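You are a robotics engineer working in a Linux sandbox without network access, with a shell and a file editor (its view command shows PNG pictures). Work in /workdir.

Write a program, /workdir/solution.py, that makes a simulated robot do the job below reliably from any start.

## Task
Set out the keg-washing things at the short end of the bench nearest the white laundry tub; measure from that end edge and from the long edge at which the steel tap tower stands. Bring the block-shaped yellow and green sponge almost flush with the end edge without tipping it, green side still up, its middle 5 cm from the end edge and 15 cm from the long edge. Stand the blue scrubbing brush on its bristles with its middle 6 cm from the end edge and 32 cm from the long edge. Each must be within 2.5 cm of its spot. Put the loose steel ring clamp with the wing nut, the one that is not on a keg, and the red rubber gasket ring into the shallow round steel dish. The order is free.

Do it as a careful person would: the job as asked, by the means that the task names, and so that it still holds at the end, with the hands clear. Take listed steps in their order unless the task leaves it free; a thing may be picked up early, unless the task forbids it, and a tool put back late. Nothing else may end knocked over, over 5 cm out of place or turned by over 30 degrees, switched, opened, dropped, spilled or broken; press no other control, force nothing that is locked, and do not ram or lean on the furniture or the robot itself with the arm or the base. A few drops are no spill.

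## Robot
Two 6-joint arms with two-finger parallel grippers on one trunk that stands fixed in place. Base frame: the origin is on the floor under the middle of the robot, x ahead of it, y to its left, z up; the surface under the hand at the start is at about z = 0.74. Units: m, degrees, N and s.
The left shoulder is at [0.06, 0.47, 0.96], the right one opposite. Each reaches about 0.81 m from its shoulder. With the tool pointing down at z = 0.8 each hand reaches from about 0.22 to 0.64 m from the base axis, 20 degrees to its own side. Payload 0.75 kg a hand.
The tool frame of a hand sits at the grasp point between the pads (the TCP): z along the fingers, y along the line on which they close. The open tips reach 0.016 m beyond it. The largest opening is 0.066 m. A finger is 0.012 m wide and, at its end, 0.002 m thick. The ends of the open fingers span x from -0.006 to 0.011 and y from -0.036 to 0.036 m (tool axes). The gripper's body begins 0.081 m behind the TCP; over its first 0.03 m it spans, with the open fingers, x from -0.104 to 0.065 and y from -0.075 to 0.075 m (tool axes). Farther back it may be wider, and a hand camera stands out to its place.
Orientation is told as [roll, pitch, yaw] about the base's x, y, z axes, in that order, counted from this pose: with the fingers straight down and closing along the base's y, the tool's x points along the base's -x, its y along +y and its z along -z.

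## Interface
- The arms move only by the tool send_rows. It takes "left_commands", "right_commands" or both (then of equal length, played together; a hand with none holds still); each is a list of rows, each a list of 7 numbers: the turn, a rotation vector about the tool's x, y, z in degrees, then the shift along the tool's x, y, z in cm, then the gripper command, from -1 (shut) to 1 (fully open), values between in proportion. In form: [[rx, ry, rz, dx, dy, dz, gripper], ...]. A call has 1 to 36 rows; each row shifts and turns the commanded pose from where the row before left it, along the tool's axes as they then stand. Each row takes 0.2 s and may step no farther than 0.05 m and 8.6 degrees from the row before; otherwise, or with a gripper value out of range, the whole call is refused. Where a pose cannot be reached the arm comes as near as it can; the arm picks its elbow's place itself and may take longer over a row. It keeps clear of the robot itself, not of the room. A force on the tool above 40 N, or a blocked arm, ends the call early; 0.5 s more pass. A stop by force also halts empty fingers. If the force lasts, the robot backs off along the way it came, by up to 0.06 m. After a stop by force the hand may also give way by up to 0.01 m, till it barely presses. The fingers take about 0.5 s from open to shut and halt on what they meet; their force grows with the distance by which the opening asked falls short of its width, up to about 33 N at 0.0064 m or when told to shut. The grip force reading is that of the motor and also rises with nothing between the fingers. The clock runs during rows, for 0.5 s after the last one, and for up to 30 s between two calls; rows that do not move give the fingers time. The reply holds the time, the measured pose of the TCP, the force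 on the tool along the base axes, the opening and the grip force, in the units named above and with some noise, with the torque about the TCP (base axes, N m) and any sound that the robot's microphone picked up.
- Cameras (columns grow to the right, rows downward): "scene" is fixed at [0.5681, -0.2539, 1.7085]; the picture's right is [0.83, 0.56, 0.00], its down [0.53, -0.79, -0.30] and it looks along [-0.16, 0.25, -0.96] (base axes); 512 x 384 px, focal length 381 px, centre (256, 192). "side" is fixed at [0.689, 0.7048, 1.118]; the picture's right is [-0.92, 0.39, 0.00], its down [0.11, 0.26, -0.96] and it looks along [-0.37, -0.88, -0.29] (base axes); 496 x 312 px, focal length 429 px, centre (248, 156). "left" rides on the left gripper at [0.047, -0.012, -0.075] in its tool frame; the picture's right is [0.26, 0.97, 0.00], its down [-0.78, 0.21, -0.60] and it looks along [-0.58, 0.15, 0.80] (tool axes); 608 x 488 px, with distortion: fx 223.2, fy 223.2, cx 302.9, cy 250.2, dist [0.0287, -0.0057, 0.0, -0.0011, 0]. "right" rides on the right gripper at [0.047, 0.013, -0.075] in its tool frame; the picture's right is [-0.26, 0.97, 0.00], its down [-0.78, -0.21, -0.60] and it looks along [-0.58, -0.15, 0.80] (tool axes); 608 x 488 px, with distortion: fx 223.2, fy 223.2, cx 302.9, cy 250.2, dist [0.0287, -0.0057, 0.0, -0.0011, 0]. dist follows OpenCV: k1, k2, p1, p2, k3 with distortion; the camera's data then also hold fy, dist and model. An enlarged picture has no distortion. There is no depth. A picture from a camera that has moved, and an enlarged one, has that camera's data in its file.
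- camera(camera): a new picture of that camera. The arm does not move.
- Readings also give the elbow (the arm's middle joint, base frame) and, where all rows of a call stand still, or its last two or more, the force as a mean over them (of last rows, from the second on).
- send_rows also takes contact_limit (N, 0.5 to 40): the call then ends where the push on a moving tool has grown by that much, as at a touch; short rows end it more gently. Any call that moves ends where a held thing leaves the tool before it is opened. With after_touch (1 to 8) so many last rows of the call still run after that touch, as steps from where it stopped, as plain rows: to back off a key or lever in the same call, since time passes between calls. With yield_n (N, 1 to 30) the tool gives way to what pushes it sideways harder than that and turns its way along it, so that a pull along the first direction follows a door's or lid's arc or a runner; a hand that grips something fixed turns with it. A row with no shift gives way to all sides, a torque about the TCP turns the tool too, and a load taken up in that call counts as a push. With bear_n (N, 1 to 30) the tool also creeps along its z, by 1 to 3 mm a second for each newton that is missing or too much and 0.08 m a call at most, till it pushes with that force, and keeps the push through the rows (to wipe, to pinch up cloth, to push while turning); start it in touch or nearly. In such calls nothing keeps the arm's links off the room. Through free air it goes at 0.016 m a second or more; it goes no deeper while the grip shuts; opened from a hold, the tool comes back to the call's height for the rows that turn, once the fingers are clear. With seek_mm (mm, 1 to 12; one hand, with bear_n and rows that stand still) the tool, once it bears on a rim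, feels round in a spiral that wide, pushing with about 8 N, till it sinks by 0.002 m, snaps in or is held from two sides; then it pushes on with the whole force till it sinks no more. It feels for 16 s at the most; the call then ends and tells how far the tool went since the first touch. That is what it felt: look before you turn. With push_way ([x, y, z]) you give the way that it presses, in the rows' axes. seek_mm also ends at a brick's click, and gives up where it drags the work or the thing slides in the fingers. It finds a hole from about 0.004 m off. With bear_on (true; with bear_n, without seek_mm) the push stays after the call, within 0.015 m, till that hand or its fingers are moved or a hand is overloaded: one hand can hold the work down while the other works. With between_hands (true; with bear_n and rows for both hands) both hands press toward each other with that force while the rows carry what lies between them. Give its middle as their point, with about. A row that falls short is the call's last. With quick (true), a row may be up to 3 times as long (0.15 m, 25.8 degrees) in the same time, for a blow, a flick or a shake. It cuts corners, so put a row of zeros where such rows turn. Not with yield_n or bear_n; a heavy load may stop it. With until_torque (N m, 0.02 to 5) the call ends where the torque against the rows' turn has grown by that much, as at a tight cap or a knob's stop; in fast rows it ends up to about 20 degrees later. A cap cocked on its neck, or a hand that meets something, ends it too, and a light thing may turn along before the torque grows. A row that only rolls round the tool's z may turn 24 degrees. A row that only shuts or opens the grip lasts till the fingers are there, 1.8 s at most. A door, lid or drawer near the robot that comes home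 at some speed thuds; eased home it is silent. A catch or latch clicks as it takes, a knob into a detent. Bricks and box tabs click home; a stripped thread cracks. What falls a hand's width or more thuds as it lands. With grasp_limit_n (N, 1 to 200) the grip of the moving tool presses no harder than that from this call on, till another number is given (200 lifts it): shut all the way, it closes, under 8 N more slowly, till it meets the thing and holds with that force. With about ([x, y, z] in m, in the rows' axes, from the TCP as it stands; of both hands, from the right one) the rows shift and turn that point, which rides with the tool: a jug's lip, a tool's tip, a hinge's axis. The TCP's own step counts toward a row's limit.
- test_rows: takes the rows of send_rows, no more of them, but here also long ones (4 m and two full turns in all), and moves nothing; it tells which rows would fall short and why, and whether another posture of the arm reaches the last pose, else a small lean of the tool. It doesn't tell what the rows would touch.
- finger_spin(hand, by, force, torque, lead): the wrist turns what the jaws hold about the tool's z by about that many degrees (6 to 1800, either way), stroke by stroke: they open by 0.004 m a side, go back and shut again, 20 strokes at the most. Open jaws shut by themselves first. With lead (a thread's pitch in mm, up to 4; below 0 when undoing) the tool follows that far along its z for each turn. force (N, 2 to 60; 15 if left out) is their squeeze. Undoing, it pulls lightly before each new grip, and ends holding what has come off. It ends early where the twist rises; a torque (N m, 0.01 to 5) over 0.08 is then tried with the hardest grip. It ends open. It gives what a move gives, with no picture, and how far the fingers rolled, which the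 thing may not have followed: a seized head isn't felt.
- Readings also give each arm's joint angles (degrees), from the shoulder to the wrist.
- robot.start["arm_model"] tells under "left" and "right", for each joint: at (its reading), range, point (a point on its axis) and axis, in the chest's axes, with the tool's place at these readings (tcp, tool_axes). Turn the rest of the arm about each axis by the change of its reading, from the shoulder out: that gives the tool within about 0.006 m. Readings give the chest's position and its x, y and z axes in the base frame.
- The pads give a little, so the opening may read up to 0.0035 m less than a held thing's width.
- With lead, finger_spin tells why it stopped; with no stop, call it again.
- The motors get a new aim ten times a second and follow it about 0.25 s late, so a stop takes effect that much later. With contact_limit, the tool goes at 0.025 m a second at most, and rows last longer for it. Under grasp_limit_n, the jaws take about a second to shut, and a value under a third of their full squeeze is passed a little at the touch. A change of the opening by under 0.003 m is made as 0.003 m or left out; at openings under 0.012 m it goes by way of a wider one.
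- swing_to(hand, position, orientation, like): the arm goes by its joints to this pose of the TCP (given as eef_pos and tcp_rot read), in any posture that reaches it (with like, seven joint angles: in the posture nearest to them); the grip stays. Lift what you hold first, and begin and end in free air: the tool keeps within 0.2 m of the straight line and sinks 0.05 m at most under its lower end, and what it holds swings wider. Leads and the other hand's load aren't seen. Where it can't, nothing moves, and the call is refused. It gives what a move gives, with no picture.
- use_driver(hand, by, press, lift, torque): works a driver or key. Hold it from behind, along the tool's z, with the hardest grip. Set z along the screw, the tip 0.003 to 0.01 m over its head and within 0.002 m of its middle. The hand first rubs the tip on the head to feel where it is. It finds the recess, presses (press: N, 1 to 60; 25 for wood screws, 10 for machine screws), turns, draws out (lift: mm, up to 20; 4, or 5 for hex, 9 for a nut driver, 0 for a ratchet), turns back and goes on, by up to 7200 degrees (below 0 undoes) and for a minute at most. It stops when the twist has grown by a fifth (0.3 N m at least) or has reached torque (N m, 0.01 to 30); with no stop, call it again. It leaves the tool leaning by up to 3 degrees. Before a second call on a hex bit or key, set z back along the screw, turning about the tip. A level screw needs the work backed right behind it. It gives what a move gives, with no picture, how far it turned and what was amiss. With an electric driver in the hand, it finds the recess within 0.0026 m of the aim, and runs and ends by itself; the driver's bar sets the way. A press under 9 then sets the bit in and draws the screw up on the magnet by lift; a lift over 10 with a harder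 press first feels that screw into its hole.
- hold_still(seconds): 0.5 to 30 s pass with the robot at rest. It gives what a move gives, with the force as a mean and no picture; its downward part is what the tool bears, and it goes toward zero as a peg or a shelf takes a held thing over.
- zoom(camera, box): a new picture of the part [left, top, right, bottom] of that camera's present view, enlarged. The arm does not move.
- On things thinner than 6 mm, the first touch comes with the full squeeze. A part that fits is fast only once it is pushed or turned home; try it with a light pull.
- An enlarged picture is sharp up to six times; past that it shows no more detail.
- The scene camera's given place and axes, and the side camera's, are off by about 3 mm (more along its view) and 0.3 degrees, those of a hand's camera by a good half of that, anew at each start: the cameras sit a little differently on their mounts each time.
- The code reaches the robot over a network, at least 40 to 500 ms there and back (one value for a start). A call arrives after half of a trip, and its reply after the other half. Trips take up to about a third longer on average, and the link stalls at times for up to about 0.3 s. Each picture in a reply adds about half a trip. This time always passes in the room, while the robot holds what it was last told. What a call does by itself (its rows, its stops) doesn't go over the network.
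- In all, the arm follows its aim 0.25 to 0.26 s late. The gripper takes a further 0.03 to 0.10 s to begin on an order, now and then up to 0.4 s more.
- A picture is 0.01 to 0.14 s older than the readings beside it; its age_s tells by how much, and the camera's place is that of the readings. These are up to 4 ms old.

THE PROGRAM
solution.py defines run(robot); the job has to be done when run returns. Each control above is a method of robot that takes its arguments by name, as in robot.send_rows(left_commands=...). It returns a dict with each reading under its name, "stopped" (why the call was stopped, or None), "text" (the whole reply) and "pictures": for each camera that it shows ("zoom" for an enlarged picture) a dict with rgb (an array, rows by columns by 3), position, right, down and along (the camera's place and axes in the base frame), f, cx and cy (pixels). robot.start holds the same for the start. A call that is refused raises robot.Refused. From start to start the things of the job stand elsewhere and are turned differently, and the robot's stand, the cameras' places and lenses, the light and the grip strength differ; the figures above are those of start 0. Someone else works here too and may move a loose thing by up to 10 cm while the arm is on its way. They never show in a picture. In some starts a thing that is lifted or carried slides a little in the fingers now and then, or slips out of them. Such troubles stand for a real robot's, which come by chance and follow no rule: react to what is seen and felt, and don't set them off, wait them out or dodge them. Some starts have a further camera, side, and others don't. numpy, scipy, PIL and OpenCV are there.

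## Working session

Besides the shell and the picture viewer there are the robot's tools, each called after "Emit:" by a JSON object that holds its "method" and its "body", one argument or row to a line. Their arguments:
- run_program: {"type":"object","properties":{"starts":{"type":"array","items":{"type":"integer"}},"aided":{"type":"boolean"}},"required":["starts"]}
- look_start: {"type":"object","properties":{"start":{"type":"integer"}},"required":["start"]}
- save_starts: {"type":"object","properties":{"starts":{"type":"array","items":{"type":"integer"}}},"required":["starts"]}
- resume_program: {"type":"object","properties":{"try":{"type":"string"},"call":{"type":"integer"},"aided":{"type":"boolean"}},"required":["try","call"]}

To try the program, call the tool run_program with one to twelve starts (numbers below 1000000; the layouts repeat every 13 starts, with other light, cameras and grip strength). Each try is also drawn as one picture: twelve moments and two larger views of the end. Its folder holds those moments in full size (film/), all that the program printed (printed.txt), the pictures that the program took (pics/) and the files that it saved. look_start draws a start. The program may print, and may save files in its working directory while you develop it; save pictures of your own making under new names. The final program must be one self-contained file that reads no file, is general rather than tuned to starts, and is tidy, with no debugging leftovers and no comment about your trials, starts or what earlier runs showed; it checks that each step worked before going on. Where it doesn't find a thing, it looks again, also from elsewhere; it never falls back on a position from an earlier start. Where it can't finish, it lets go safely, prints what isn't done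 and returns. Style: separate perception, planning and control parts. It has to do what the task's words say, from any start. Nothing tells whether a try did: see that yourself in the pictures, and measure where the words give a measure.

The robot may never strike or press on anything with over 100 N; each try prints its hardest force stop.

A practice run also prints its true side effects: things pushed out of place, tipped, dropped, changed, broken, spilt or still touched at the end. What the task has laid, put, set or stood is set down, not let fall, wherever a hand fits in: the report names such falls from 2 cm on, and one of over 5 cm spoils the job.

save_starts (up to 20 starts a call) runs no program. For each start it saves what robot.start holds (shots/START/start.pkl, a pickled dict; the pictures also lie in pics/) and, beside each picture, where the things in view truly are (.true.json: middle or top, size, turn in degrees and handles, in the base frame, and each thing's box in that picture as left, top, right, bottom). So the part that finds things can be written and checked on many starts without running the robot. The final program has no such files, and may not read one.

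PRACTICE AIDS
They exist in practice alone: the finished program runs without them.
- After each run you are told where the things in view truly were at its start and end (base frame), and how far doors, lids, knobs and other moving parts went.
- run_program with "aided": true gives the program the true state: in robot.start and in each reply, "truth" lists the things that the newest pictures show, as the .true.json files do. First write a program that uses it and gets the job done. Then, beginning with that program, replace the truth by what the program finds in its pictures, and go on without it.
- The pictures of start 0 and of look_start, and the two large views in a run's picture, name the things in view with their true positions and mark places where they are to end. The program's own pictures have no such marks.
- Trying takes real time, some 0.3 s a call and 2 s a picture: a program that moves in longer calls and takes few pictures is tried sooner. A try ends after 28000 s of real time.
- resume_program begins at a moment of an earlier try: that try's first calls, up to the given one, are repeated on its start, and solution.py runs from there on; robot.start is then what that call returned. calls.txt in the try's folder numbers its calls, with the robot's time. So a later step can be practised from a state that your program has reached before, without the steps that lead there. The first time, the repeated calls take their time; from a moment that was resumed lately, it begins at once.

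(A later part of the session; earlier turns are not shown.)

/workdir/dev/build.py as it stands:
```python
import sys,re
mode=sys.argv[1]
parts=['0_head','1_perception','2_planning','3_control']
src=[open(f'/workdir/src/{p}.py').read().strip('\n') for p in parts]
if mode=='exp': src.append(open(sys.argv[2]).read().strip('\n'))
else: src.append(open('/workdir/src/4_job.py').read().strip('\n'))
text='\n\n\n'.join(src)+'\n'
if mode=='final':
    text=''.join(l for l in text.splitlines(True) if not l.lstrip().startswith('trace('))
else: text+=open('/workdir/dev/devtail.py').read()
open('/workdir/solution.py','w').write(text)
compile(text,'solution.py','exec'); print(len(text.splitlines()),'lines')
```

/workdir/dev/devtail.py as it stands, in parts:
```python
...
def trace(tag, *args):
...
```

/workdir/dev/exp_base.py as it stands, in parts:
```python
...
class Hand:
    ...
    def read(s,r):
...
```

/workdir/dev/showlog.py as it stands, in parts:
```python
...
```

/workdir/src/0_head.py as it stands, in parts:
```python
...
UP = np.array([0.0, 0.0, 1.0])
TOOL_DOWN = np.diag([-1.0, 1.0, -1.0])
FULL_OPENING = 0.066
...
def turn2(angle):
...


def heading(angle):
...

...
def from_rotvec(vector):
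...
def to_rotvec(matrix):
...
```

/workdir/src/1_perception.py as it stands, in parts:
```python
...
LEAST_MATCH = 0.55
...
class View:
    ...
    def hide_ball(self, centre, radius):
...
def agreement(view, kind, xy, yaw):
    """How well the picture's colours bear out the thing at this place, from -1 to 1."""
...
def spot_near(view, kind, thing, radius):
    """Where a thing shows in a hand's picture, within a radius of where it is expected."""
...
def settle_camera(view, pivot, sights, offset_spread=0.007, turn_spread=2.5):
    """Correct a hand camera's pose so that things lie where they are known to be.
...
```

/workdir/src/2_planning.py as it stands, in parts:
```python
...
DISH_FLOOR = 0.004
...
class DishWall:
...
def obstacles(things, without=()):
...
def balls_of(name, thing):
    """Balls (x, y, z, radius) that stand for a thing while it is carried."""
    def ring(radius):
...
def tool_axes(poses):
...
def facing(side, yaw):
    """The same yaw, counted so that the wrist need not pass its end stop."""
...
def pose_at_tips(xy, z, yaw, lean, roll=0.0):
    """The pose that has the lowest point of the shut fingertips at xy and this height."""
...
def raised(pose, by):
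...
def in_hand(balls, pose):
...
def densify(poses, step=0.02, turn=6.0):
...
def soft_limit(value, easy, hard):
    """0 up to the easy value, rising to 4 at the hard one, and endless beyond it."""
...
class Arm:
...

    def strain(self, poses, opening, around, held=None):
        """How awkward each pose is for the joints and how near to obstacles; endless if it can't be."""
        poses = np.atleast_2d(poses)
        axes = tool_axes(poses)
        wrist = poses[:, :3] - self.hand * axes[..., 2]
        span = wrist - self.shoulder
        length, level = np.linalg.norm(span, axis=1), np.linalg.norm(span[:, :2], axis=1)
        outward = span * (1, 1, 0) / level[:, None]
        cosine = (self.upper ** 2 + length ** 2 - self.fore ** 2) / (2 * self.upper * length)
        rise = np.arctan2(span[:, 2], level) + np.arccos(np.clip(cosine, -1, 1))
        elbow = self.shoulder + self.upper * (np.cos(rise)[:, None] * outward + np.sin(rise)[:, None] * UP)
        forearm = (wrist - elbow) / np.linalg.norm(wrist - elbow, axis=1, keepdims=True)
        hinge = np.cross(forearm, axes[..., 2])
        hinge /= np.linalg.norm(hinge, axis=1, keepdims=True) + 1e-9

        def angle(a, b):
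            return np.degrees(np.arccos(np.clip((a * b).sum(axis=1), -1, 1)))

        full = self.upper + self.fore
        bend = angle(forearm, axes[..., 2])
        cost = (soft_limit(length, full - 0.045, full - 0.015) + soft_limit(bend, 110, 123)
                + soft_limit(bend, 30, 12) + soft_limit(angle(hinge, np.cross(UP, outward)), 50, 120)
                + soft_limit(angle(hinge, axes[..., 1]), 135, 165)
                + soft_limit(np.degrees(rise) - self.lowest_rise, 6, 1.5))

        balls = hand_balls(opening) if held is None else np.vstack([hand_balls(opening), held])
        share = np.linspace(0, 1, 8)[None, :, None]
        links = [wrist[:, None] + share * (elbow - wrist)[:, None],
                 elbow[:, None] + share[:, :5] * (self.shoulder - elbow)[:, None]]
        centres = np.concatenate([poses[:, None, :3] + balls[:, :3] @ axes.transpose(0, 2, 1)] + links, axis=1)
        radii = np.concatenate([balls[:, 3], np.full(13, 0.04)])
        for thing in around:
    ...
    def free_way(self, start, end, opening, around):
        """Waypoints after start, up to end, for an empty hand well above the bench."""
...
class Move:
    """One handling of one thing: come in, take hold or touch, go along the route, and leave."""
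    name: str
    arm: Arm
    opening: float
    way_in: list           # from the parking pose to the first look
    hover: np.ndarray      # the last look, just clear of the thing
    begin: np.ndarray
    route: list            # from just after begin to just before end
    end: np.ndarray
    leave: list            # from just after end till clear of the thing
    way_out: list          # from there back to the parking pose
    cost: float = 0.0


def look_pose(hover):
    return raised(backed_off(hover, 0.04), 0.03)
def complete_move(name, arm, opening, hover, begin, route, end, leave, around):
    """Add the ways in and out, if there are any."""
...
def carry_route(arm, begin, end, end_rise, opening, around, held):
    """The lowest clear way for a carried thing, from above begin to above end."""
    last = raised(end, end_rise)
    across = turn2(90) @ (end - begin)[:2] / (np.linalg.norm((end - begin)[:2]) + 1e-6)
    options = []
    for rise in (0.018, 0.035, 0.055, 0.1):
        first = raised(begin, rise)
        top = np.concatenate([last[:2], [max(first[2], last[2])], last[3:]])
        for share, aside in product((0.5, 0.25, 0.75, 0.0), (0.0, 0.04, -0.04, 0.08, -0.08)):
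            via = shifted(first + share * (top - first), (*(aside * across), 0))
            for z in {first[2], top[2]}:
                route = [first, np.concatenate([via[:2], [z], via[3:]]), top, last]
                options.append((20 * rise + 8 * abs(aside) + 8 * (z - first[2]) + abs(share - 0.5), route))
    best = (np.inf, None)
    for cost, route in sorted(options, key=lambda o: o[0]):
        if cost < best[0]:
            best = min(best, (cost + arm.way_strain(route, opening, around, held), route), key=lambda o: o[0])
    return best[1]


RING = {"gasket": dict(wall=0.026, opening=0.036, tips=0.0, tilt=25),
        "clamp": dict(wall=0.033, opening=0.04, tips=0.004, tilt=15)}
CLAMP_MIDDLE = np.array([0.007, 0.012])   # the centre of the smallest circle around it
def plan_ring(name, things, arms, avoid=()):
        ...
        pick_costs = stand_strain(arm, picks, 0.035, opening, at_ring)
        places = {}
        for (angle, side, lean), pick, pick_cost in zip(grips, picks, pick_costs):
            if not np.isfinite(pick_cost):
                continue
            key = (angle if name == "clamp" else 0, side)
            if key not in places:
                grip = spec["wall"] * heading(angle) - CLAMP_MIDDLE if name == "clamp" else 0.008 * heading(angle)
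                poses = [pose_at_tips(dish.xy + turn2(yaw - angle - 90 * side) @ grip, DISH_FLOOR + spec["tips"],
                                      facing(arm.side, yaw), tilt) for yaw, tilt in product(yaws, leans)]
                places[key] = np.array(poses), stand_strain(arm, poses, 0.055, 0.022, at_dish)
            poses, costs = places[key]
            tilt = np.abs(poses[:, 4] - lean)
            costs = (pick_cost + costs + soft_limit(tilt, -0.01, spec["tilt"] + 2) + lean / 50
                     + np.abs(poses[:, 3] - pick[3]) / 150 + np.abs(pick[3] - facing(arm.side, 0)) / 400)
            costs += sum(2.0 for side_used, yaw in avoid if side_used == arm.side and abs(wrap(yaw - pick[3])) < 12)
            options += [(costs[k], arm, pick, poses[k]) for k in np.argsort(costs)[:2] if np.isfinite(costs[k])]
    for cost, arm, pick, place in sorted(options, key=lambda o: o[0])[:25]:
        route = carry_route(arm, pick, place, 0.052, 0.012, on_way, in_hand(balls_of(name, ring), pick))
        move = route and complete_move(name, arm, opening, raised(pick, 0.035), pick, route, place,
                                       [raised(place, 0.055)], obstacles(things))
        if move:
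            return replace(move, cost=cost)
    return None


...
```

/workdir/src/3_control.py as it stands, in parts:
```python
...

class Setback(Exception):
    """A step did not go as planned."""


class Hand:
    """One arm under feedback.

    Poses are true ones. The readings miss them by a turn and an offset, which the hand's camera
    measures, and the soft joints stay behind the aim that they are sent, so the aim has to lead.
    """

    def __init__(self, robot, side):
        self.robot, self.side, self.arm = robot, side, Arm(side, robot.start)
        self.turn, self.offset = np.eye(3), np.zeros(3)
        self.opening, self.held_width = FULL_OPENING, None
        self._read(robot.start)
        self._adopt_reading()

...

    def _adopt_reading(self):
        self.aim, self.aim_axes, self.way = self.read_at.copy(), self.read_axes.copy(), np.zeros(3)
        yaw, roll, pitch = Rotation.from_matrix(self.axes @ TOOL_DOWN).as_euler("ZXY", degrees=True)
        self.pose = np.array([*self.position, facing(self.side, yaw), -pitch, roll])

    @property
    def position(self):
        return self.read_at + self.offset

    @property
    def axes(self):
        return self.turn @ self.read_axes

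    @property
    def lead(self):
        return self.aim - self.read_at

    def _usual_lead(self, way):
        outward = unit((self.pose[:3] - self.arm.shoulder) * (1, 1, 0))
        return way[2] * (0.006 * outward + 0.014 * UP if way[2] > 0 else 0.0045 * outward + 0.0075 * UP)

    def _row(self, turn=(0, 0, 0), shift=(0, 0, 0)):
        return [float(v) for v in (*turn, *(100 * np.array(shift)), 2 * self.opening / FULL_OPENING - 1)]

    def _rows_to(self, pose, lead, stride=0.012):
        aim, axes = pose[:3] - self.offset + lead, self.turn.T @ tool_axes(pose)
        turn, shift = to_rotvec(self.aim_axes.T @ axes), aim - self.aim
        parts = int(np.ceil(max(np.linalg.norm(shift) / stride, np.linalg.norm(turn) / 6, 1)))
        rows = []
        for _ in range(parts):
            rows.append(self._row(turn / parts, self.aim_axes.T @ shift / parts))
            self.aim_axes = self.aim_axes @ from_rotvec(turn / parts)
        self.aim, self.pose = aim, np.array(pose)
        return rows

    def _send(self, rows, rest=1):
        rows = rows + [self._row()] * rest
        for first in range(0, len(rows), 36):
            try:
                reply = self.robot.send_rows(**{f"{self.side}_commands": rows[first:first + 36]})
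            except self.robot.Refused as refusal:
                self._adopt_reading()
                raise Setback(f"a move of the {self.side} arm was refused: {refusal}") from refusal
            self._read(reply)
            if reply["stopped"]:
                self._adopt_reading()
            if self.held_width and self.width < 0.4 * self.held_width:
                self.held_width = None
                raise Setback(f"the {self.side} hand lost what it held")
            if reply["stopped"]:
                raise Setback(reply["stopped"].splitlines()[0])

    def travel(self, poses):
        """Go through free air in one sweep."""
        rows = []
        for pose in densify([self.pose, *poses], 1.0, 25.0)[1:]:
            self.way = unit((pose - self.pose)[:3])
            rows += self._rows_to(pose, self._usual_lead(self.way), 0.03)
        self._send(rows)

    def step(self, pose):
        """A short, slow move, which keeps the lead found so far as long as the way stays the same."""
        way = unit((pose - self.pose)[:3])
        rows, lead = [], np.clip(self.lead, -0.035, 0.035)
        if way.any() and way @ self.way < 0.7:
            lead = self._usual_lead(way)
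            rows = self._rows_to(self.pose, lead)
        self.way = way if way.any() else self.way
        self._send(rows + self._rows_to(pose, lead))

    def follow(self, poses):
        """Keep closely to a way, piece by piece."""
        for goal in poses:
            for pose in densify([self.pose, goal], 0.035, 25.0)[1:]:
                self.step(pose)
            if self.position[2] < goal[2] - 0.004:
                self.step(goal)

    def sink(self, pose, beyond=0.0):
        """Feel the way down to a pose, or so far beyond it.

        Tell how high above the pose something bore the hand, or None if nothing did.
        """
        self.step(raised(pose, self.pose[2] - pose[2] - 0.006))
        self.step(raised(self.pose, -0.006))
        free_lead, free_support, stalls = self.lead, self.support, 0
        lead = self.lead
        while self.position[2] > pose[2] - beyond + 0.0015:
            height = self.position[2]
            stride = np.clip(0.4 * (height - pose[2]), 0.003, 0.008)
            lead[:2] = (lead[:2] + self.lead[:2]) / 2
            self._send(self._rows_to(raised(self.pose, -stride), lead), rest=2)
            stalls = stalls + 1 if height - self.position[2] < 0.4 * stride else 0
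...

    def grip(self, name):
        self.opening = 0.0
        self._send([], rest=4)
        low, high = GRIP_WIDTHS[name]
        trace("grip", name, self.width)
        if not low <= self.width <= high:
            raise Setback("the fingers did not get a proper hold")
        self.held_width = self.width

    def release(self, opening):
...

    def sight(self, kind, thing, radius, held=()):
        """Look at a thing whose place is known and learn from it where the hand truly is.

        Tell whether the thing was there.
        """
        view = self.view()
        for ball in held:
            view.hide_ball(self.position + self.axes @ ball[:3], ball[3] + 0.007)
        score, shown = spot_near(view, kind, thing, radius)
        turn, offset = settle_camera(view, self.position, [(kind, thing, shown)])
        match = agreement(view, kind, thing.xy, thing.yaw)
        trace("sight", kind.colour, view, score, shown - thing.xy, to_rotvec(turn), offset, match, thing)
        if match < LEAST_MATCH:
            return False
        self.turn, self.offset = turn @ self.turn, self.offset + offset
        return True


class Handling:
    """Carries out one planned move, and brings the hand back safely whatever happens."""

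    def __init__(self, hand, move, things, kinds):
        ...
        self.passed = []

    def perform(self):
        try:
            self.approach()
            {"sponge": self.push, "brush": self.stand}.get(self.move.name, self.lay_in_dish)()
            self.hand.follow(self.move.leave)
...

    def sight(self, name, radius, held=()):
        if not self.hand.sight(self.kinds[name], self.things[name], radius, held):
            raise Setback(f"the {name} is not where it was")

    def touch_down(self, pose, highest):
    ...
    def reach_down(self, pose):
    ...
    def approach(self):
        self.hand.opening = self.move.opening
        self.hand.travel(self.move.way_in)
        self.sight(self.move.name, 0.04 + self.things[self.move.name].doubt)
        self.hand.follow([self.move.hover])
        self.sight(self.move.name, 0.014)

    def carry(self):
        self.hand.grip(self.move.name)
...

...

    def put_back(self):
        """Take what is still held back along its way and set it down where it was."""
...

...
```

```bash
cd /workdir; python - <<'EOF'
p='/workdir/src/2_planning.py'; s=open(p).read()
a=s.index('    def strain(self'); b=s.index('        forearm = (wrist - elbow)')
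s=s[:a]+'''    def posture(self, position, axes):
        """For poses of the TCP: wrist, elbow, the level way outward, and the first three joints' angles.

        These are the shoulder's turn, the upper arm's rise and the angle inside the elbow.
        """
        def angle_in_triangle(a, b, opposite):
            return np.arccos(np.clip((a ** 2 + b ** 2 - opposite ** 2) / (2 * a * b), -1, 1))

        wrist = position - self.hand * axes[..., 2]
        span = wrist - self.shoulder
        length, level = np.linalg.norm(span, axis=-1), np.linalg.norm(span[..., :2], axis=-1)
        outward = span * (1, 1, 0) / level[..., None]
        rise = np.arctan2(span[..., 2], level) + angle_in_triangle(self.upper, length, self.fore)
        elbow = self.shoulder + self.upper * (np.cos(rise)[..., None] * outward + np.sin(rise)[..., None] * UP)
        angles = [np.arctan2(span[..., 1], span[..., 0]), rise, angle_in_triangle(self.upper, self.fore, length)]
        return wrist, elbow, outward, np.degrees(np.stack(angles, -1))

    def angles(self, position, axes):
        return self.posture(position, axes)[3]

    def turned(self, position, axes, by):
        """Where the TCP gets to when the first three joints turn by these angles."""
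        _, elbow, outward, _ = self.posture(position, axes)
        across = np.cross(outward, UP)
        for pivot, axis, angle in ((elbow, across, by[2]), (self.shoulder, across, by[1]), (self.shoulder, UP, by[0])):
            turn = from_rotvec(angle * axis)
            position, axes = pivot + turn @ (position - pivot), turn @ axes
        return position, axes

    def strain(self, poses, opening, around, held=None):
        """How awkward each pose is for the joints and how near to obstacles; endless if it can't be."""
        poses = np.atleast_2d(poses)
        axes = tool_axes(poses)
        wrist, elbow, outward, angles = self.posture(poses[:, :3], axes)
        length = np.linalg.norm(wrist - self.shoulder, axis=1)
'''+s[b:]
s=s.replace("soft_limit(np.degrees(rise) - self.lowest_rise, 6, 1.5)","soft_limit(angles[:, 1] - self.lowest_rise, 6, 1.5)")
s=s.replace('''RING = {"gasket": dict(wall=0.026, opening=0.036, tips=0.0, tilt=25),
        "clamp": dict(wall=0.033, opening=0.04, tips=0.004, tilt=15)}''','''RING = {"gasket": dict(wall=0.026, opening=0.036, held_at=0.003, tilt=25),
        "clamp": dict(wall=0.033, opening=0.04, held_at=0.012, tilt=15)}''')
s=s.replace('''    options = []
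    for arm in arms:
        grips = list(product(angles, (-1, 1), leans))
        picks = [pose_at_tips(ring.xy + spec["wall"] * heading(ring.yaw + angle), spec["tips"],
                              facing(arm.side, ring.yaw + angle + 90 * side), lean) for angle, side, lean in grips]
''','''
    def on_wall(arm, xy, z, yaw, lean):
        ahead = spec["held_at"] * np.tan(np.radians(lean))
        return pose_at_tips(xy + ahead * heading(yaw), z, facing(arm.side, yaw), lean)

    options = []
    for arm in arms:
        grips = list(product(angles, (-1, 1), leans))
        picks = [on_wall(arm, ring.xy + spec["wall"] * heading(ring.yaw + angle), 0.0, ring.yaw + angle + 90 * side, lean)
                 for angle, side, lean in grips]
''')
s=s.replace('''                poses = [pose_at_tips(dish.xy + turn2(yaw - angle - 90 * side) @ grip, DISH_FLOOR + spec["tips"],
                                      facing(arm.side, yaw), tilt) for yaw, tilt in product(yaws, leans)]''','''                poses = [on_wall(arm, dish.xy + turn2(yaw - angle - 90 * side) @ grip, DISH_FLOOR, yaw, tilt)
                         for yaw, tilt in product(yaws, leans)]''')
s=s.replace('''        route = carry_route(arm, pick, place, 0.052, 0.012, on_way, in_hand(balls_of(name, ring), pick))
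        move = route and complete_move(name, arm, opening, raised(pick, 0.035), pick, route, place,
                                       [raised(place, 0.055)], obstacles(things))
        if move:
            return replace(move, cost=cost)
''','''        route = carry_route(arm, pick, place, 0.052, 0.012, on_way, in_hand(balls_of(name, ring), pick))
        move = route and complete_move(name, arm, opening, raised(pick, 0.035), pick, route, place,
                                       [raised(place, 0.055)], obstacles(things))
        from_dish = move and arm.free_way(move.way_out[0], move.way_in[-1], opening, obstacles(things))
        if from_dish:
            return replace(move, to_dish=move.way_out[-2::-1], way_in=from_dish, cost=cost)
''')
s=s.replace('''    cost: float = 0.0


def look_pose''','''    to_dish: list = None   # for a ring: to a look at the dish, where way_in then starts
    cost: float = 0.0


def look_pose''')
open(p,'w').write(s)

p='/workdir/src/3_control.py'; s=open(p).read()
a=s.index('    def _adopt_reading'); b=s.index('    def _send(self')
s=s[:a]+'''    def _adopt_reading(self):
        self.aim, self.aim_axes = self.read_at.copy(), self.read_axes.copy()
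        yaw, roll, pitch = Rotation.from_matrix(self.axes @ TOOL_DOWN).as_euler("ZXY", degrees=True)
        self.pose = np.array([*self.position, facing(self.side, yaw), -pitch, roll])

    @property
    def position(self):
        return self.read_at + self.offset

    @property
    def axes(self):
        return self.turn @ self.read_axes

    def _as_read(self, pose):
        return pose[:3] - self.offset, self.turn.T @ tool_axes(pose)

    def _joint_way(self, pose):
        return self.arm.angles(*self._as_read(pose)) - self.arm.angles(self.read_at, self.read_axes)

    def _leads(self, joint_way):
        share = np.clip(0.5 + joint_way / 0.3, 0, 1)
        return (1 - share) * self.lags[0] + share * self.lags[1]

    def _row(self, turn=(0, 0, 0), shift=(0, 0, 0)):
        return [float(v) for v in (*turn, *(100 * np.array(shift)), 2 * self.opening / FULL_OPENING - 1)]

    def _rows_to(self, position, axes, leads, stride):
        aim, axes = self.arm.turned(position, axes, leads)
        turn, shift = to_rotvec(self.aim_axes.T @ axes), aim - self.aim
        parts = int(np.ceil(max(np.linalg.norm(shift) / stride, np.linalg.norm(turn) / 6, 1)))
        rows = []
        for _ in range(parts):
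            rows.append(self._row(turn / parts, self.aim_axes.T @ shift / parts))
            self.aim_axes = self.aim_axes @ from_rotvec(turn / parts)
        self.aim = aim
        return rows

    def _take_up(self, leads):
        """Rows that bring the aim to this lead and leave the hand where it is."""
        return self._rows_to(self.read_at, self.read_axes, leads, 0.02)

    def _rows_along(self, pose, leads, stride=0.012):
        self.pose = np.array(pose)
        return self._rows_to(*self._as_read(pose), leads, stride)

'''+s[b:]
a=s.index('    def travel(self'); b=s.index('    def grip(self')
s=s[:a]+'''    def travel(self, poses):
        """Go through free air in one sweep."""
        rows = []
        for pose in densify([self.pose, *poses], 0.09, 18.0)[1:]:
            rows += self._rows_along(pose, self._leads(self._joint_way(pose) - self._joint_way(self.pose)) / 2, 0.03)
        self._send(rows)

    def step(self, pose):
        """A short, slow move, from which the joints' lags are learnt anew."""
        way = self._joint_way(pose)
        leads = self._leads(way)
        self._send(self._take_up(leads) + self._rows_along(pose, leads))
        lags = self.arm.angles(self.aim, self.aim_axes) - self.arm.angles(self.read_at, self.read_axes)
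        self.lags = np.clip(np.where([way < -0.15, way > 0.15], lags, self.lags), 0.4 * USUAL_LAGS.min(axis=0)[None] * 0 + LAG_LOW, LAG_HIGH)

    def follow(self, poses):
        """Keep closely to a way, piece by piece."""
        for goal in poses:
            for pose in densify([self.pose, goal], 0.035, 25.0)[1:]:
                self.step(pose)
            if np.linalg.norm(self.position - goal[:3]) > 0.004:
                self.step(goal)

    def sink(self, pose, beyond=0.0):
        """Feel the way straight down to a pose, or so far beyond it.

        Tell how high above the pose something bore the hand, or None if nothing did.
        """
        self.follow([raised(pose, self.pose[2] - pose[2])])
        leads = self._leads(self._joint_way(pose))
        self._send(self._take_up(leads) + self._rows_along(raised(self.pose, -0.005), leads), rest=2)
        free_support, stalls = self.support, 0
        while self.position[2] > pose[2] - beyond + 0.0015:
            height = self.position[2]
            stride = np.clip(0.4 * (height - pose[2]), 0.003, 0.008)
            self._send(self._rows_along(raised(self.pose, -stride), leads), rest=2)
            stalls = stalls + 1 if height - self.position[2] < 0.4 * stride else 0
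            if self.support - max(free_support, 4.0) > (3 if stalls else 9) or stalls > 3:
                self._send(self._rows_along(raised(pose, self.position[2] - pose[2] - 0.001), leads))
                return self.position[2] - pose[2]
            if not stalls:
                free_support = self.support
        self.pose = np.array(pose)
        return None

'''+s[b:]
s=s.replace('''        self.lags = np.clip(np.where([way < -0.15, way > 0.15], lags, self.lags), 0.4 * USUAL_LAGS.min(axis=0)[None] * 0 + LAG_LOW, LAG_HIGH)
''','''        learnt = np.where([way < -0.15, way > 0.15], lags, self.lags)
        self.lags = USUAL_LAGS * np.clip(learnt / USUAL_LAGS, 0.3, 2.0)
''')
s=s.replace('''

class Setback''','''
USUAL_LAGS = np.array([[-0.2, -0.65, -0.65], [0.2, 1.8, 0.55]])   # of the first three joints: going down, going up


class Setback''',1)
s=s.replace('''        self.opening, self.held_width = FULL_OPENING, None
''','''        self.opening, self.held_width, self.lags = FULL_OPENING, None, USUAL_LAGS
''')
s=s.replace('''    measures, and the soft joints stay behind the aim that they are sent, so the aim has to lead.''','''    measures. Each soft joint lags behind its aim, so the aim leads it the way that it has to go.''')
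a=s.index('    def sight(self, kind'); b=s.index('class Handling')
s=s[:a]+'''    def sight(self, kind, thing, radius):
        """Look at a thing whose place is known and learn from it where the hand truly is.

        Tell whether the thing was there.
        """
        view = self.view()
        score, shown = spot_near(view, kind, thing, radius)
        turn, offset = settle_camera(view, self.position, [(kind, thing, shown)])
        match = agreement(view, kind, thing.xy, thing.yaw)
        trace("sight", kind.colour, view, score, shown - thing.xy, to_rotvec(turn), offset, match, thing)
        if match < LEAST_MATCH:
            return False
        self.turn, self.offset = turn @ self.turn, self.offset + offset
        return True


'''+s[b:]
s=s.replace('''            self.approach()
            {"sponge"''','''            self.hand.opening = self.move.opening
            {"sponge"''')
s=s.replace('''    def sight(self, name, radius, held=()):
        if not self.hand.sight(self.kinds[name], self.things[name], radius, held):''','''    def sight(self, name, radius):
        if not self.hand.sight(self.kinds[name], self.things[name], radius + self.things[name].doubt):''')
s=s.replace('''        self.hand.opening = self.move.opening
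        self.hand.travel(self.move.way_in)
        self.sight(self.move.name, 0.04 + self.things[self.move.name].doubt)
''','''        self.hand.travel(self.move.way_in)
        self.sight(self.move.name, 0.04)
''')
a=s.index('    def carry(self'); b=s.index('    def put_back')
s=s[:a]+'''    def carry(self, route):
        for pose in route:
            self.hand.follow([pose])
            self.passed.append(pose)

    def check_dish_below(self):
        name, hand = self.move.name, self.hand
        view = hand.view()
        for ball in in_hand(balls_of(name, self.things[name]), self.move.begin):
            view.hide_ball(hand.position + hand.axes @ ball[:3], ball[3] + 0.005)
        score, shown = spot_near(view, self.kinds["dish"], self.things["dish"], 0.1)
        trace("below", round(score, 2), (1000 * (shown - self.things["dish"].xy)).round())
        if score < 0.06 or np.linalg.norm(shown - self.things["dish"].xy) > 0.02:
            raise Setback("the dish is not where it was")

    def lay_in_dish(self):
        hand, move = self.hand, self.move
        hand.travel(move.to_dish)
        self.sight("dish", 0.04)
        at_dish = hand.turn, hand.offset
        self.approach()
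        self.touch_down(move.begin, 0.012)
        hand.grip(move.name)
        self.carry(move.route[:-1])
        hand.turn, hand.offset = at_dish
        self.carry(move.route[-1:])
        self.check_dish_below()
        self.touch_down(move.end, 0.02)
        hand.release(0.022)

    def stand(self):
        self.approach()
        self.reach_down(self.move.begin)
        self.hand.grip("brush")
        self.carry(self.move.route)
        self.touch_down(self.move.end, 0.02)
        self.hand.release(self.move.opening)

    def push(self):
        self.approach()
        self.reach_down(self.move.begin)
        self.hand.follow([*self.move.route, self.move.end])

'''+s[b:]
open(p,'w').write(s)
EOF
cd dev; python t_plan.py; cd ..; python dev/build.py dev
```

```text
 0 G r 0.7 [-15  28   0]->[ 0 28  0] h0.018 v1-1 0.2s | C r 4.7 [-12  28   0]->[30 28  0] h0.035 v1-1 0.4s | B l 2.7 [ 0 45 -5]->[ 0 45 -5] h0.018 v1-1 0.4s
 1 G r 0.8 [ 0 28  0]->[15 28  0] h0.018 v1-1 0.3s | C r 2.2 [-13  28   0]->[ 0 28  0] h0.018 v1-1 0.6s | B l 0.8 [ 0 30  0]->[ 0 30  0] h0.018 v1-1 0.4s
 2 G r 0.7 [15 28  0]->[15 28  0] h0.018 v1-1 0.3s | C r 3.2 [11 20  0]->[15 28  0] h0.018 v1-1 0.5s | B l 0.6 [ 0 25 -5]->[ 0 25 -5] h0.018 v1-1 0.4s
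 3 G r 0.4 [-15  20   0]->[-15  20   0] h0.035 v1-1 0.3s | C r 2.0 [66 10  0]->[15 10  0] h0.018 v1-1 0.4s | B l 0.5 [ 0 20 -5]->[ 0 20 -5] h0.018 v1-1 0.4s
 4 G r 1.7 [-30  36   0]->[-30  36   0] h0.018 v1-1 0.3s | C r 4.8 [-12  28   0]->[-15  36   0] h0.018 v1-1 0.4s | B l 2.1 [ 0 40  0]->[ 0 40  0] h0.018 v1-1 0.4s
 5 G r 1.3 [15 36  0]->[15 36  0] h0.018 v1-1 0.3s | C r 4.2 [161  20   0]->[30 28  0] h0.018 v2-1 0.7s | B l 3.2 [ 0 45  0]->[ 0 45  0] h0.018 v1-1 0.4s
 6 G r 1.3 [-30  36   0]->[-30  36   0] h0.018 v1-1 0.3s | C r 4.1 [-76  28   0]->[-60  28   0] h0.018 v1-1 0.5s | B l 1.7 [ 0 40  0]->[ 0 40  0] h0.018 v1-1 0.4s
 7 G r 1.3 [ 0 28  0]->[15 28  0] h0.018 v1-1 0.3s | C r 4.9 [-16  28   0]->[45 28  0] h0.018 v1-1 0.4s | B l 0.2 [ 0 15  0]->[ 0 15  0] h0.018 v1-1 0.4s
 8 G l 0.7 [-15  28   0]->[-30  28   0] h0.018 v1-1 0.3s | C l 11.5 [-37  36   0]->[ 0 20  0] h0.018 v1-1 0.5s | B l 0.6 [ 0 25 -5]->[ 0 25 -5] h0.018 v1-1 0.4s
 9 G r 0.6 [-15  28   0]->[-15  28   0] h0.035 v1-1 0.3s | C r 1.7 [83 20  0]->[ 0 20  0] h0.018 v1-1 0.4s | B l 2.7 [ 0 45 -5]->[ 0 45 -5] h0.018 v1-1 0.4s
10 G r 3.6 [ 0 44  0]->[ 0 44  0] h0.018 v1-1 0.3s | C r 15.4 [ 1 36  0]->[ 0 36  0] h0.035 v2-1 0.6s | B l 0.3 [ 0 20  0]->[ 0 20  0] h0.018 v1-1 0.4s
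11 G r 0.6 [ 0 28  0]->[ 0 28  0] h0.018 v1-1 0.3s | C r 3.7 [74 20  0]->[30 20  0] h0.055 v1-1 0.4s | B l 2.1 [ 0 40  0]->[ 0 40  0] h0.018 v1-1 0.4s
12 G r 1.8 [-15  36   0]->[-15  36   0] h0.018 v1-1 0.3s | C r 8.7 [12 20  0]->[15 28  0] h0.018 v1-1 0.4s | B l 3.9 [ 0 45  0]->[ 0 45  0] h0.018 v1-1 0.4s
1386 lines
```

Emit:
{"method": "run_program", "body": {
  "starts": [12,10]
}}

```text
start 12: the program ran to its end; ended at 297 s after 177 calls; force stops 2, the hardest at 40 N; side effects: none; picture: runs/010_start12/film.png
truly, at the start (base frame, m): sponge middle [0.345, 0.092, 0.756]; bench top [0.55, -0.465, 0.74], turned 90.0 degrees; scrubbing brush middle [0.602, 0.058, 0.782], turned -180.0 degrees; spare clamp middle [0.4, -0.184, 0.749], turned -158.0 degrees; steel parts dish middle [0.625, -0.148, 0.76], turned -87.0 degrees; red spare gasket middle [0.445, -0.046, 0.742], turned 140.0 degrees; spare clamp swing bolt middle [0.368, -0.221, 0.75], turned to 0.1 degrees (shut 0.0, open 95.0); spare clamp jaw middle [0.417, -0.218, 0.749], turned to -0.1 degrees (shut 0.0, open 115.0); spare clamp wing nut middle [0.38, -0.249, 0.75], turned to 46.1 degrees (shut 0.0, open 2520.0); small keg clamp jaw middle [0.433, -0.399, 1.057], turned to -0.2 degrees (shut 0.0, open 115.0); small keg clamp wing nut middle [0.481, -0.391, 1.057], turned to 4.7 degrees (shut 0.0, open 2520.0); small keg gas post middle [0.416, -0.412, 1.081], turned to 0.0 degrees (shut 0.0, open 180.0); small keg cap middle [0.43, -0.421, 0.983], turned 90.0 degrees; small keg clamp middle [0.43, -0.437, 1.057], turned -8.0 degrees; small keg middle [0.43, -0.42, 0.898], turned 90.0 degrees
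truly, at the end (base frame, m): sponge middle [0.42, 0.233, 0.756]; bench top [0.55, -0.465, 0.74], turned 90.0 degrees; scrubbing brush middle [0.597, 0.223, 0.782], turned -180.0 degrees; spare clamp middle [0.614, -0.099, 0.756], turned -164.0 degrees; steel parts dish middle [0.618, -0.128, 0.76], turned -87.0 degrees; red spare gasket middle [0.617, -0.103, 0.744], turned 141.0 degrees; small keg gas post middle [0.416, -0.412, 1.081], turned to 0.0 degrees (shut 0.0, open 180.0); small keg clamp jaw middle [0.433, -0.399, 1.057], turned to -0.2 degrees (shut 0.0, open 115.0); small keg cap middle [0.43, -0.421, 0.983], turned 90.0 degrees; small keg clamp middle [0.43, -0.437, 1.057], turned -8.0 degrees; small keg clamp wing nut middle [0.481, -0.391, 1.057], turned to 4.7 degrees (shut 0.0, open 2520.0); small keg middle [0.43, -0.42, 0.898], turned 90.0 degrees
truly, parts that move: spare clamp swing bolt turns from 0 (shut) to 95 (open) degrees: 0.1 at the start, -0 to 0.1 on the way, -0 at the end; spare clamp jaw turns from 0 (shut) to 115 (open) degrees: -0.1 at the start, -0.1 to -0 on the way, -0 at the end; spare clamp wing nut turns from 0 (shut) to 2520 (open) degrees: 46.1 at the start, 46.1 to 47.1 on the way, 47.1 at the end; small keg clamp jaw turns from 0 (shut) to 115 (open) degrees: -0.2 at the start, -0.2 to -0.2 on the way, -0.2 at the end; small keg clamp wing nut turns from 0 (shut) to 2520 (open) degrees: 4.7 at the start, 4.7 to 4.7 on the way, 4.7 at the end; small keg gas post turns from 0 (shut) to 180 (open) degrees: 0 at the start, 0 to 0 on the way, 0 at the end; dial turns from 0 (shut) to 355 (open) degrees: 0 at the start, 0 to 0 on the way, 0 at the end; spare clamp washer slides from 0 (shut) to 10 (open) mm: 0.2 at the start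, 0.2 to 0.2 on the way, 0.2 at the end
clamp: stopped in row 3 (right hand): the force on the tool passed its | not done: []

start 10: the program ran to its end; ended at 364 s after 194 calls; force stops 2, the hardest at 40 N; side effects: the machine was left at fault (fault keg); the machine was left at fault (fault small keg); picture: runs/010_start10/film.png
truly, at the start (base frame, m): sponge middle [0.304, 0.195, 0.756]; bench top [0.55, -0.415, 0.74], turned 90.0 degrees; scrubbing brush middle [0.58, 0.167, 0.782], turned -180.0 degrees; spare clamp middle [0.327, -0.188, 0.749], turned -174.0 degrees; steel parts dish middle [0.599, -0.059, 0.76], turned 127.0 degrees; red spare gasket middle [0.348, 0.041, 0.742], turned -8.0 degrees; spare clamp swing bolt middle [0.286, -0.214, 0.75], turned to 0.1 degrees (shut 0.0, open 95.0); spare clamp jaw middle [0.334, -0.226, 0.749], turned to -0.1 degrees (shut 0.0, open 115.0); spare clamp wing nut middle [0.29, -0.245, 0.75], turned to 45.9 degrees (shut 0.0, open 2520.0); small keg clamp jaw middle [0.433, -0.349, 1.057], turned to -0.2 degrees (shut 0.0, open 115.0); small keg clamp wing nut middle [0.481, -0.341, 1.057], turned to 4.7 degrees (shut 0.0, open 2520.0); small keg cap middle [0.43, -0.371, 0.983], turned 90.0 degrees; small keg gas post middle [0.417, -0.362, 1.081], turned to 0.0 degrees (shut 0.0, open 180.0); small keg middle [0.43, -0.37, 0.898], turned 90.0 degrees; small keg clamp middle [0.43, -0.386, 1.057], turned -8.0 degrees; small keg beer post middle [0.455, -0.398, 1.194], turned to 0.0 degrees (shut 0.0, open 180.0)
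truly, at the end (base frame, m): sponge middle [0.422, 0.283, 0.756]; bench top [0.55, -0.415, 0.74], turned 90.0 degrees; scrubbing brush middle [0.591, 0.276, 0.782], turned 180.0 degrees; spare clamp middle [0.558, -0.028, 0.754], turned -137.0 degrees; steel parts dish middle [0.572, -0.05, 0.76], turned 124.0 degrees; red spare gasket middle [0.563, -0.066, 0.744], turned -28.0 degrees; small keg gas post middle [0.417, -0.362, 1.081], turned to 0.0 degrees (shut 0.0, open 180.0); small keg clamp jaw middle [0.433, -0.349, 1.057], turned to -0.0 degrees (shut 0.0, open 115.0); small keg clamp middle [0.43, -0.386, 1.057], turned -8.0 degrees; small keg cap middle [0.43, -0.371, 0.983], turned 90.0 degrees; small keg clamp wing nut middle [0.481, -0.341, 1.057], turned to 4.9 degrees (shut 0.0, open 2520.0); small keg middle [0.43, -0.37, 0.898], turned 90.0 degrees; small keg beer post middle [0.455, -0.398, 1.194], turned to 0.0 degrees (shut 0.0, open 180.0)
truly, parts that move: spare clamp swing bolt turns from 0 (shut) to 95 (open) degrees: 0.1 at the start, 0 to 0.1 on the way, -0 at the end; spare clamp jaw turns from 0 (shut) to 115 (open) degrees: -0.1 at the start, -0.1 to -0 on the way, -0 at the end; spare clamp wing nut turns from 0 (shut) to 2520 (open) degrees: 45.9 at the start, 45.9 to 47.2 on the way, 47.2 at the end; small keg clamp jaw turns from 0 (shut) to 115 (open) degrees: -0.2 at the start, -0.2 to -0 on the way, -0 at the end; small keg clamp wing nut turns from 0 (shut) to 2520 (open) degrees: 4.7 at the start, 4.7 to 4.9 on the way, 4.9 at the end; small keg gas post turns from 0 (shut) to 180 (open) degrees: 0 at the start, 0 to 0 on the way, 0 at the end; small keg beer post turns from 0 (shut) to 180 (open) degrees: 0 at the start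, 0 to 0 on the way, 0 at the end; dial turns from 0 (shut) to 355 (open) degrees: 0 at the start, 0 to 0 on the way, 0 at the end
clamp: stopped in row 3 (right hand): the force on the tool passed its | brush: the brush is not where it was | not done: []
```

```bash
cd /workdir; for s in 12 10; do d=$(ls -d runs/*_start$s | tail -1); cut -c1-130 $d/trace.txt | grep -v "sight [gbs]"; done; python dev/showlog.py $(ls -d runs/*_start12 | tail -1) 9 50 | cut -c1-110
```

```text
  survey d=[ 624 -147]/0/0.88 g=[443 -43]/0/1.00 c=[ 409 -198]/-157/0.91 b=[601  60]/-0/1.00 s=[342  96]/-1/0.99 chg=0.00
  MOVE gasket right [430. -66.] [-15.  36.   0.] [ 615. -153.] [-15.  36.   0.] 1.6
  sight dish score=0.73 d=[-12.  -2.] turn=[-0.4 -2.1  0.3] off=[1.3 4.1 2. ] match=1.00
  touch 4
  grip gasket 0.0106
  below 0.29 [ 0. -2.]
  touch 0
  survey d=[ 624 -142]/0/0.85 g=[ 627 -118]/0/0.74 c=[ 409 -198]/-157/0.90 b=[601  60]/-0/1.00 s=[342  96]/-0/0.99 chg=0.01
  MOVE clamp right [ 400. -166.] [13. 20.  0.] [616. -96.] [15. 28.  0.] 8.7
  sight dish score=0.75 d=[-6. -2.] turn=[ 0.8 -1.2  0.2] off=[1.3 0.7 0.8] match=0.94
  sight clamp score=0.79 d=[ 0. -2.] turn=[-0.6 -1.4  0.8] off=[-3.3  2.7 -2.3] match=0.89
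  sight clamp score=0.60 d=[ 0. -2.] turn=[-0.2 -1.3  0.2] off=[-1.   2.   0.7] match=0.88
  touch 1
  grip clamp 0.01
clamp: stopped in row 3 (right hand): the force on the tool passed its limit at 40 N (the readings are from after the stop); the c
  survey d=[ 618 -127]/0/0.89 b=[601  61]/-0/1.00 s=[342  96]/-1/0.99 chg=0.44
  MOVE brush left [593.  61.] [-0. 45.  0.] [582. 228.] [ 0. 45.  0.] 3.7
  grip brush 0.0232
  touch -3
  survey d=[ 618 -127]/0/0.90 b=[596 226]/0/1.00 s=[342  96]/-1/0.99 chg=0.44
  MOVE sponge left [260.  97.] [-181.    5.    0.] [338.  95.] [-180.    5.    0.] 0.8
  survey d=[ 618 -127]/0/0.90 b=[595 226]/1/1.00 s=[403  94]/2/0.99 chg=0.44
  MOVE sponge left [405.  27.] [-88.   5.   0.] [420. 189.] [-90.   5.   0.] 0.8
  survey d=[ 618 -127]/0/0.90 b=[596 226]/1/1.00 s=[418 239]/-1/0.99 chg=0.44
not done: []
  survey d=[597 -60]/0/1.00 g=[346  38]/0/1.00 c=[ 332 -208]/-174/0.90 b=[577 165]/0/1.00 s=[300 192]/1/1.00 chg=0.00
  MOVE gasket right [332.  61.] [15. 36.  0.] [588. -54.] [15. 36.  0.] 2.5
  sight dish score=0.74 d=[-4.  0.] turn=[-0.8 -0.3  0.1] off=[ 5.5  1.6 -1.9] match=0.96
  touch 4
  grip gasket 0.0091
  below 0.31 [2. 0.]
  touch 0
  survey d=[596 -57]/0/0.92 g=[586 -74]/0/1.00 c=[ 332 -208]/-174/0.89 b=[577 165]/0/1.00 s=[300 192]/1/1.00 chg=0.00
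  MOVE clamp right [ 333. -175.] [-4. 28.  0.] [566. -22.] [45. 28.  0.] 10.7
  sight dish score=0.60 d=[6. 6.] turn=[-1.8  0.9  0.4] off=[ 4.6  1.3 -5.7] match=0.93
  sight clamp score=0.70 d=[-8.  0.] turn=[-0.4 -1.7 -1.9] off=[5.1 0.3 1. ] match=0.87
  sight clamp score=0.58 d=[2. 2.] turn=[ 0.7 -1.1  0.1] off=[-2.9 -0.6  1.7] match=0.82
  touch -1
  grip clamp 0.0095
clamp: stopped in row 3 (right hand): the force on the tool passed its limit at 40 N (the readings are from after the stop); the c
  survey d=[571 -51]/0/0.94 b=[577 165]/0/1.00 s=[299 192]/1/1.00 chg=0.48
  MOVE brush left [583. 165.] [ 0. 20.  0.] [594. 272.] [ 0. 20.  0.] 0.3
brush: the brush is not where it was
  survey d=[571 -51]/0/0.94 b=[491 129]/1/1.00 s=[299 192]/0/1.00 chg=0.48
  MOVE brush left [497. 129.] [ 1. 10.  0.] [594. 272.] [ 0. 10.  0.] 0.1
  grip brush 0.0224
  touch -1
  survey d=[571 -51]/0/0.94 b=[587 273]/-0/1.00 s=[300 192]/0/1.00 chg=0.49
  MOVE sponge left [217. 191.] [-180.    5.    0.] [340. 192.] [-180.    5.    0.] 2.1
  survey d=[571 -51]/0/0.94 b=[587 273]/0/1.00 s=[406 191]/-1/0.99 chg=0.48
  MOVE sponge left [405. 128.] [-91. -15.   0.] [418. 236.] [-90. -15.   0.] 0.0
  survey d=[571 -51]/0/0.94 b=[587 273]/0/1.00 s=[418 280]/1/0.99 chg=0.49
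not done: []
9 r t20 r5 want=[ 0.43  -0.066  0.79 ][-15  36   0] err=[0 1 1] lead=[ 1  0 -4] F=[ -9 -14   5] w=36.0 g=0 
10 camera right
11 r t22 r3 want=[ 0.43  -0.066  0.79 ][-15  36   0] err=[1 1 2] lead=[1 0 3] F=[-4 -6 -1] w=36.0 g=0 
12 r t23 r4 want=[ 0.43  -0.066  0.785][-15  36   0] err=[0 1 1] lead=[-1 -1 -5] F=[ -7 -13   5] w=36.0 g=0 
13 r t25 r3 want=[ 0.43  -0.066  0.777][-15  36   0] err=[1 1 0] lead=[-1 -2 -4] F=[-1  0  3] w=36.0 g=0 
14 r t26 r3 want=[ 0.43  -0.066  0.769][-15  36   0] err=[1 1 2] lead=[-1 -2 -6] F=[-5 -6  5] w=36.0 g=0 
15 r t27 r3 want=[ 0.43  -0.066  0.762][-15  36   0] err=[1 1 2] lead=[-1 -2 -6] F=[-4 -6  5] w=36.0 g=0 
16 r t29 r3 want=[ 0.43  -0.066  0.759][-15  36   0] err=[0 0 0] lead=[-1 -1 -5] F=[ -8 -11   6] w=36.0 g=0 
17 r t30 r3 want=[ 0.43  -0.066  0.756][-15  36   0] err=[0 0 3] lead=[-1 -1 -8] F=[-10 -12   9] w=35.5 g=0 
18 r t31 r2 want=[ 0.43  -0.066  0.758][-15  36   0] err=[1 0 1] lead=[-1 -1 -5] F=[-5 -7  6] w=35.5 g=0 
19 r t33 r4 want=[ 0.43  -0.066  0.758][-15  36   0] err=[1 1 1] lead=[-1 -2 -5] F=[ -6 -12   7] w=10.6 g=33 
20 r t34 r4 want=[ 0.43  -0.066  0.773][-15  36   0] err=[ 1  0 -1] lead=[-1  2 14] F=[ 12  17 -10] w=10.6 g=3
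21 r t36 r5 want=[ 0.453 -0.077  0.782][-15  36   0] err=[0 0 2] lead=[ 5  5 19] F=[-2 -2 -8] w=10.6 g=33 
22 r t38 r5 want=[ 0.476 -0.088  0.792][-15  36   0] err=[ 0 -1  0] lead=[2 1 5] F=[-9 -9  1] w=10.5 g=34 
23 r t40 r5 want=[ 0.499 -0.099  0.801][-15  36   0] err=[-1  2 -1] lead=[ 1 -2 -3] F=[-14 -17   3] w=10.5 g=3
24 r t41 r5 want=[ 0.523 -0.11   0.811][-15  36   0] err=[0 0 0] lead=[ 1 -2 -3] F=[-16 -17   3] w=10.5 g=33 
25 r t43 r5 want=[ 0.553 -0.124  0.811][-15  36   0] err=[0 1 0] lead=[ 1 -2 -3] F=[-18 -15   3] w=10.5 g=33 
26 r t45 r5 want=[ 0.584 -0.139  0.811][-15  36   0] err=[0 0 0] lead=[ 2 -3 -3] F=[-20 -16   3] w=10.5 g=33 
27 r t46 r5 want=[ 0.615 -0.153  0.811][-15  36   0] err=[ 0  1 -2] lead=[ 1 -3 -1] F=[-24 -17   4] w=10.3 g=3
28 r t48 r3 want=[ 0.615 -0.153  0.811][-15  36   0] err=[-4 -1 -7] lead=[ 3  3 21] F=[24 20 -6] w=10.3 g=32 
29 r t49 r3 want=[ 0.615 -0.153  0.811][-15  36   0] err=[-2 -1 -2] lead=[ 6  4 27] F=[-1 -2 -8] w=10.3 g=33 
30 camera right
31 r t51 r3 want=[ 0.615 -0.153  0.811][-15  36   0] err=[-2  0 -2] lead=[ 4  2 22] F=[10  7 -7] w=10.3 g=33 
32 r t52 r5 want=[ 0.615 -0.153  0.806][-15  36   0] err=[-1  1  1] lead=[ 1  0 -2] F=[-21 -16   5] w=10.3 g=3
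33 r t54 r3 want=[ 0.615 -0.153  0.798][-15  36   0] err=[-1  2  3] lead=[ 1 -1 -4] F=[-13 -10   5] w=10.3 g=3
34 r t55 r3 want=[ 0.615 -0.153  0.79 ][-15  36   0] err=[-1  1  1] lead=[ 1 -1 -2] F=[-18 -14   6] w=10.3 g=3
35 r t56 r3 want=[ 0.615 -0.153  0.782][-15  36   0] err=[0 2 2] lead=[ 0 -1 -4] F=[-14 -12   5] w=10.3 g=33 
36 r t58 r3 want=[ 0.615 -0.153  0.774][-15  36   0] err=[0 1 2] lead=[ 0 -1 -3] F=[-15 -12   6] w=10.3 g=33 
37 r t59 r3 want=[ 0.615 -0.153  0.767][-15  36   0] err=[-1  1  1] lead=[ 1 -1 -2] F=[-19 -13   6] w=10.3 g=3
38 r t60 r3 want=[ 0.615 -0.153  0.763][-15  36   0] err=[-1  1  1] lead=[ 1 -1 -2] F=[-20 -14   6] w=10.3 g=3
39 r t62 r3 want=[ 0.615 -0.153  0.76 ][-15  36   0] err=[-1  1  1] lead=[ 1 -1 -2] F=[-20 -15   6] w=10.3 g=3
40 r t63 r3 want=[ 0.615 -0.153  0.757][-15  36   0] err=[-1  1  2] lead=[ 1 -1 -3] F=[-19 -15   8] w=10.3 g=3
41 r t64 r3 want=[ 0.615 -0.153  0.754][-15  36   0] err=[1 3 5] lead=[-1 -2 -6] F=[-10  -8   7] w=10.3 g=32 
42 r t66 r3 want=[ 0.615 -0.153  0.751][-15  36   0] err=[1 3 8] lead=[-1 -3 -9] F=[-18 -15  10] w=10.3 g=33 
43 r t67 r3 want=[ 0.615 -0.153  0.748][-15  36   0] err=[ 2  3 11] lead=[ -2  -3 -12] F=[-16 -12  11] w=10.3 
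44 r t68 r3 want=[ 0.615 -0.153  0.745][-15  36   0] err=[ 3  4 14] lead=[ -3  -3 -15] F=[-19 -14  14] w=10.3 
45 r t70 r3 want=[ 0.615 -0.153  0.758][-15  36   0] err=[3 4 1] lead=[-3 -3 -2] F=[ 1 -1  2] w=10.3 g=33 
46 r t72 r4 want=[ 0.615 -0.153  0.758][-15  36   0] err=[2 3 1] lead=[-2 -3 -2] F=[6 4 2] w=22.3 g=0 
47 r t74 r6 want=[ 0.615 -0.153  0.786][-15  36   0] err=[-1  1 -1] lead=[ 3  0 22] F=[21 16 -8] w=22.3 g=0 
48 r t75 r5 want=[ 0.615 -0.153  0.814][-15  36   0] err=[1 3 1] lead=[ 5  1 25] F=[ 5  4 -8] w=22.3 g=0 
49 r t80 r21 want=[ 0.15 -0.17  1.05][0 0 0] err=[-1  0 -2] lead=[-1 -1  8] F=[ 2  4 -6] w=22.3 g=0 
50 camera scene
```

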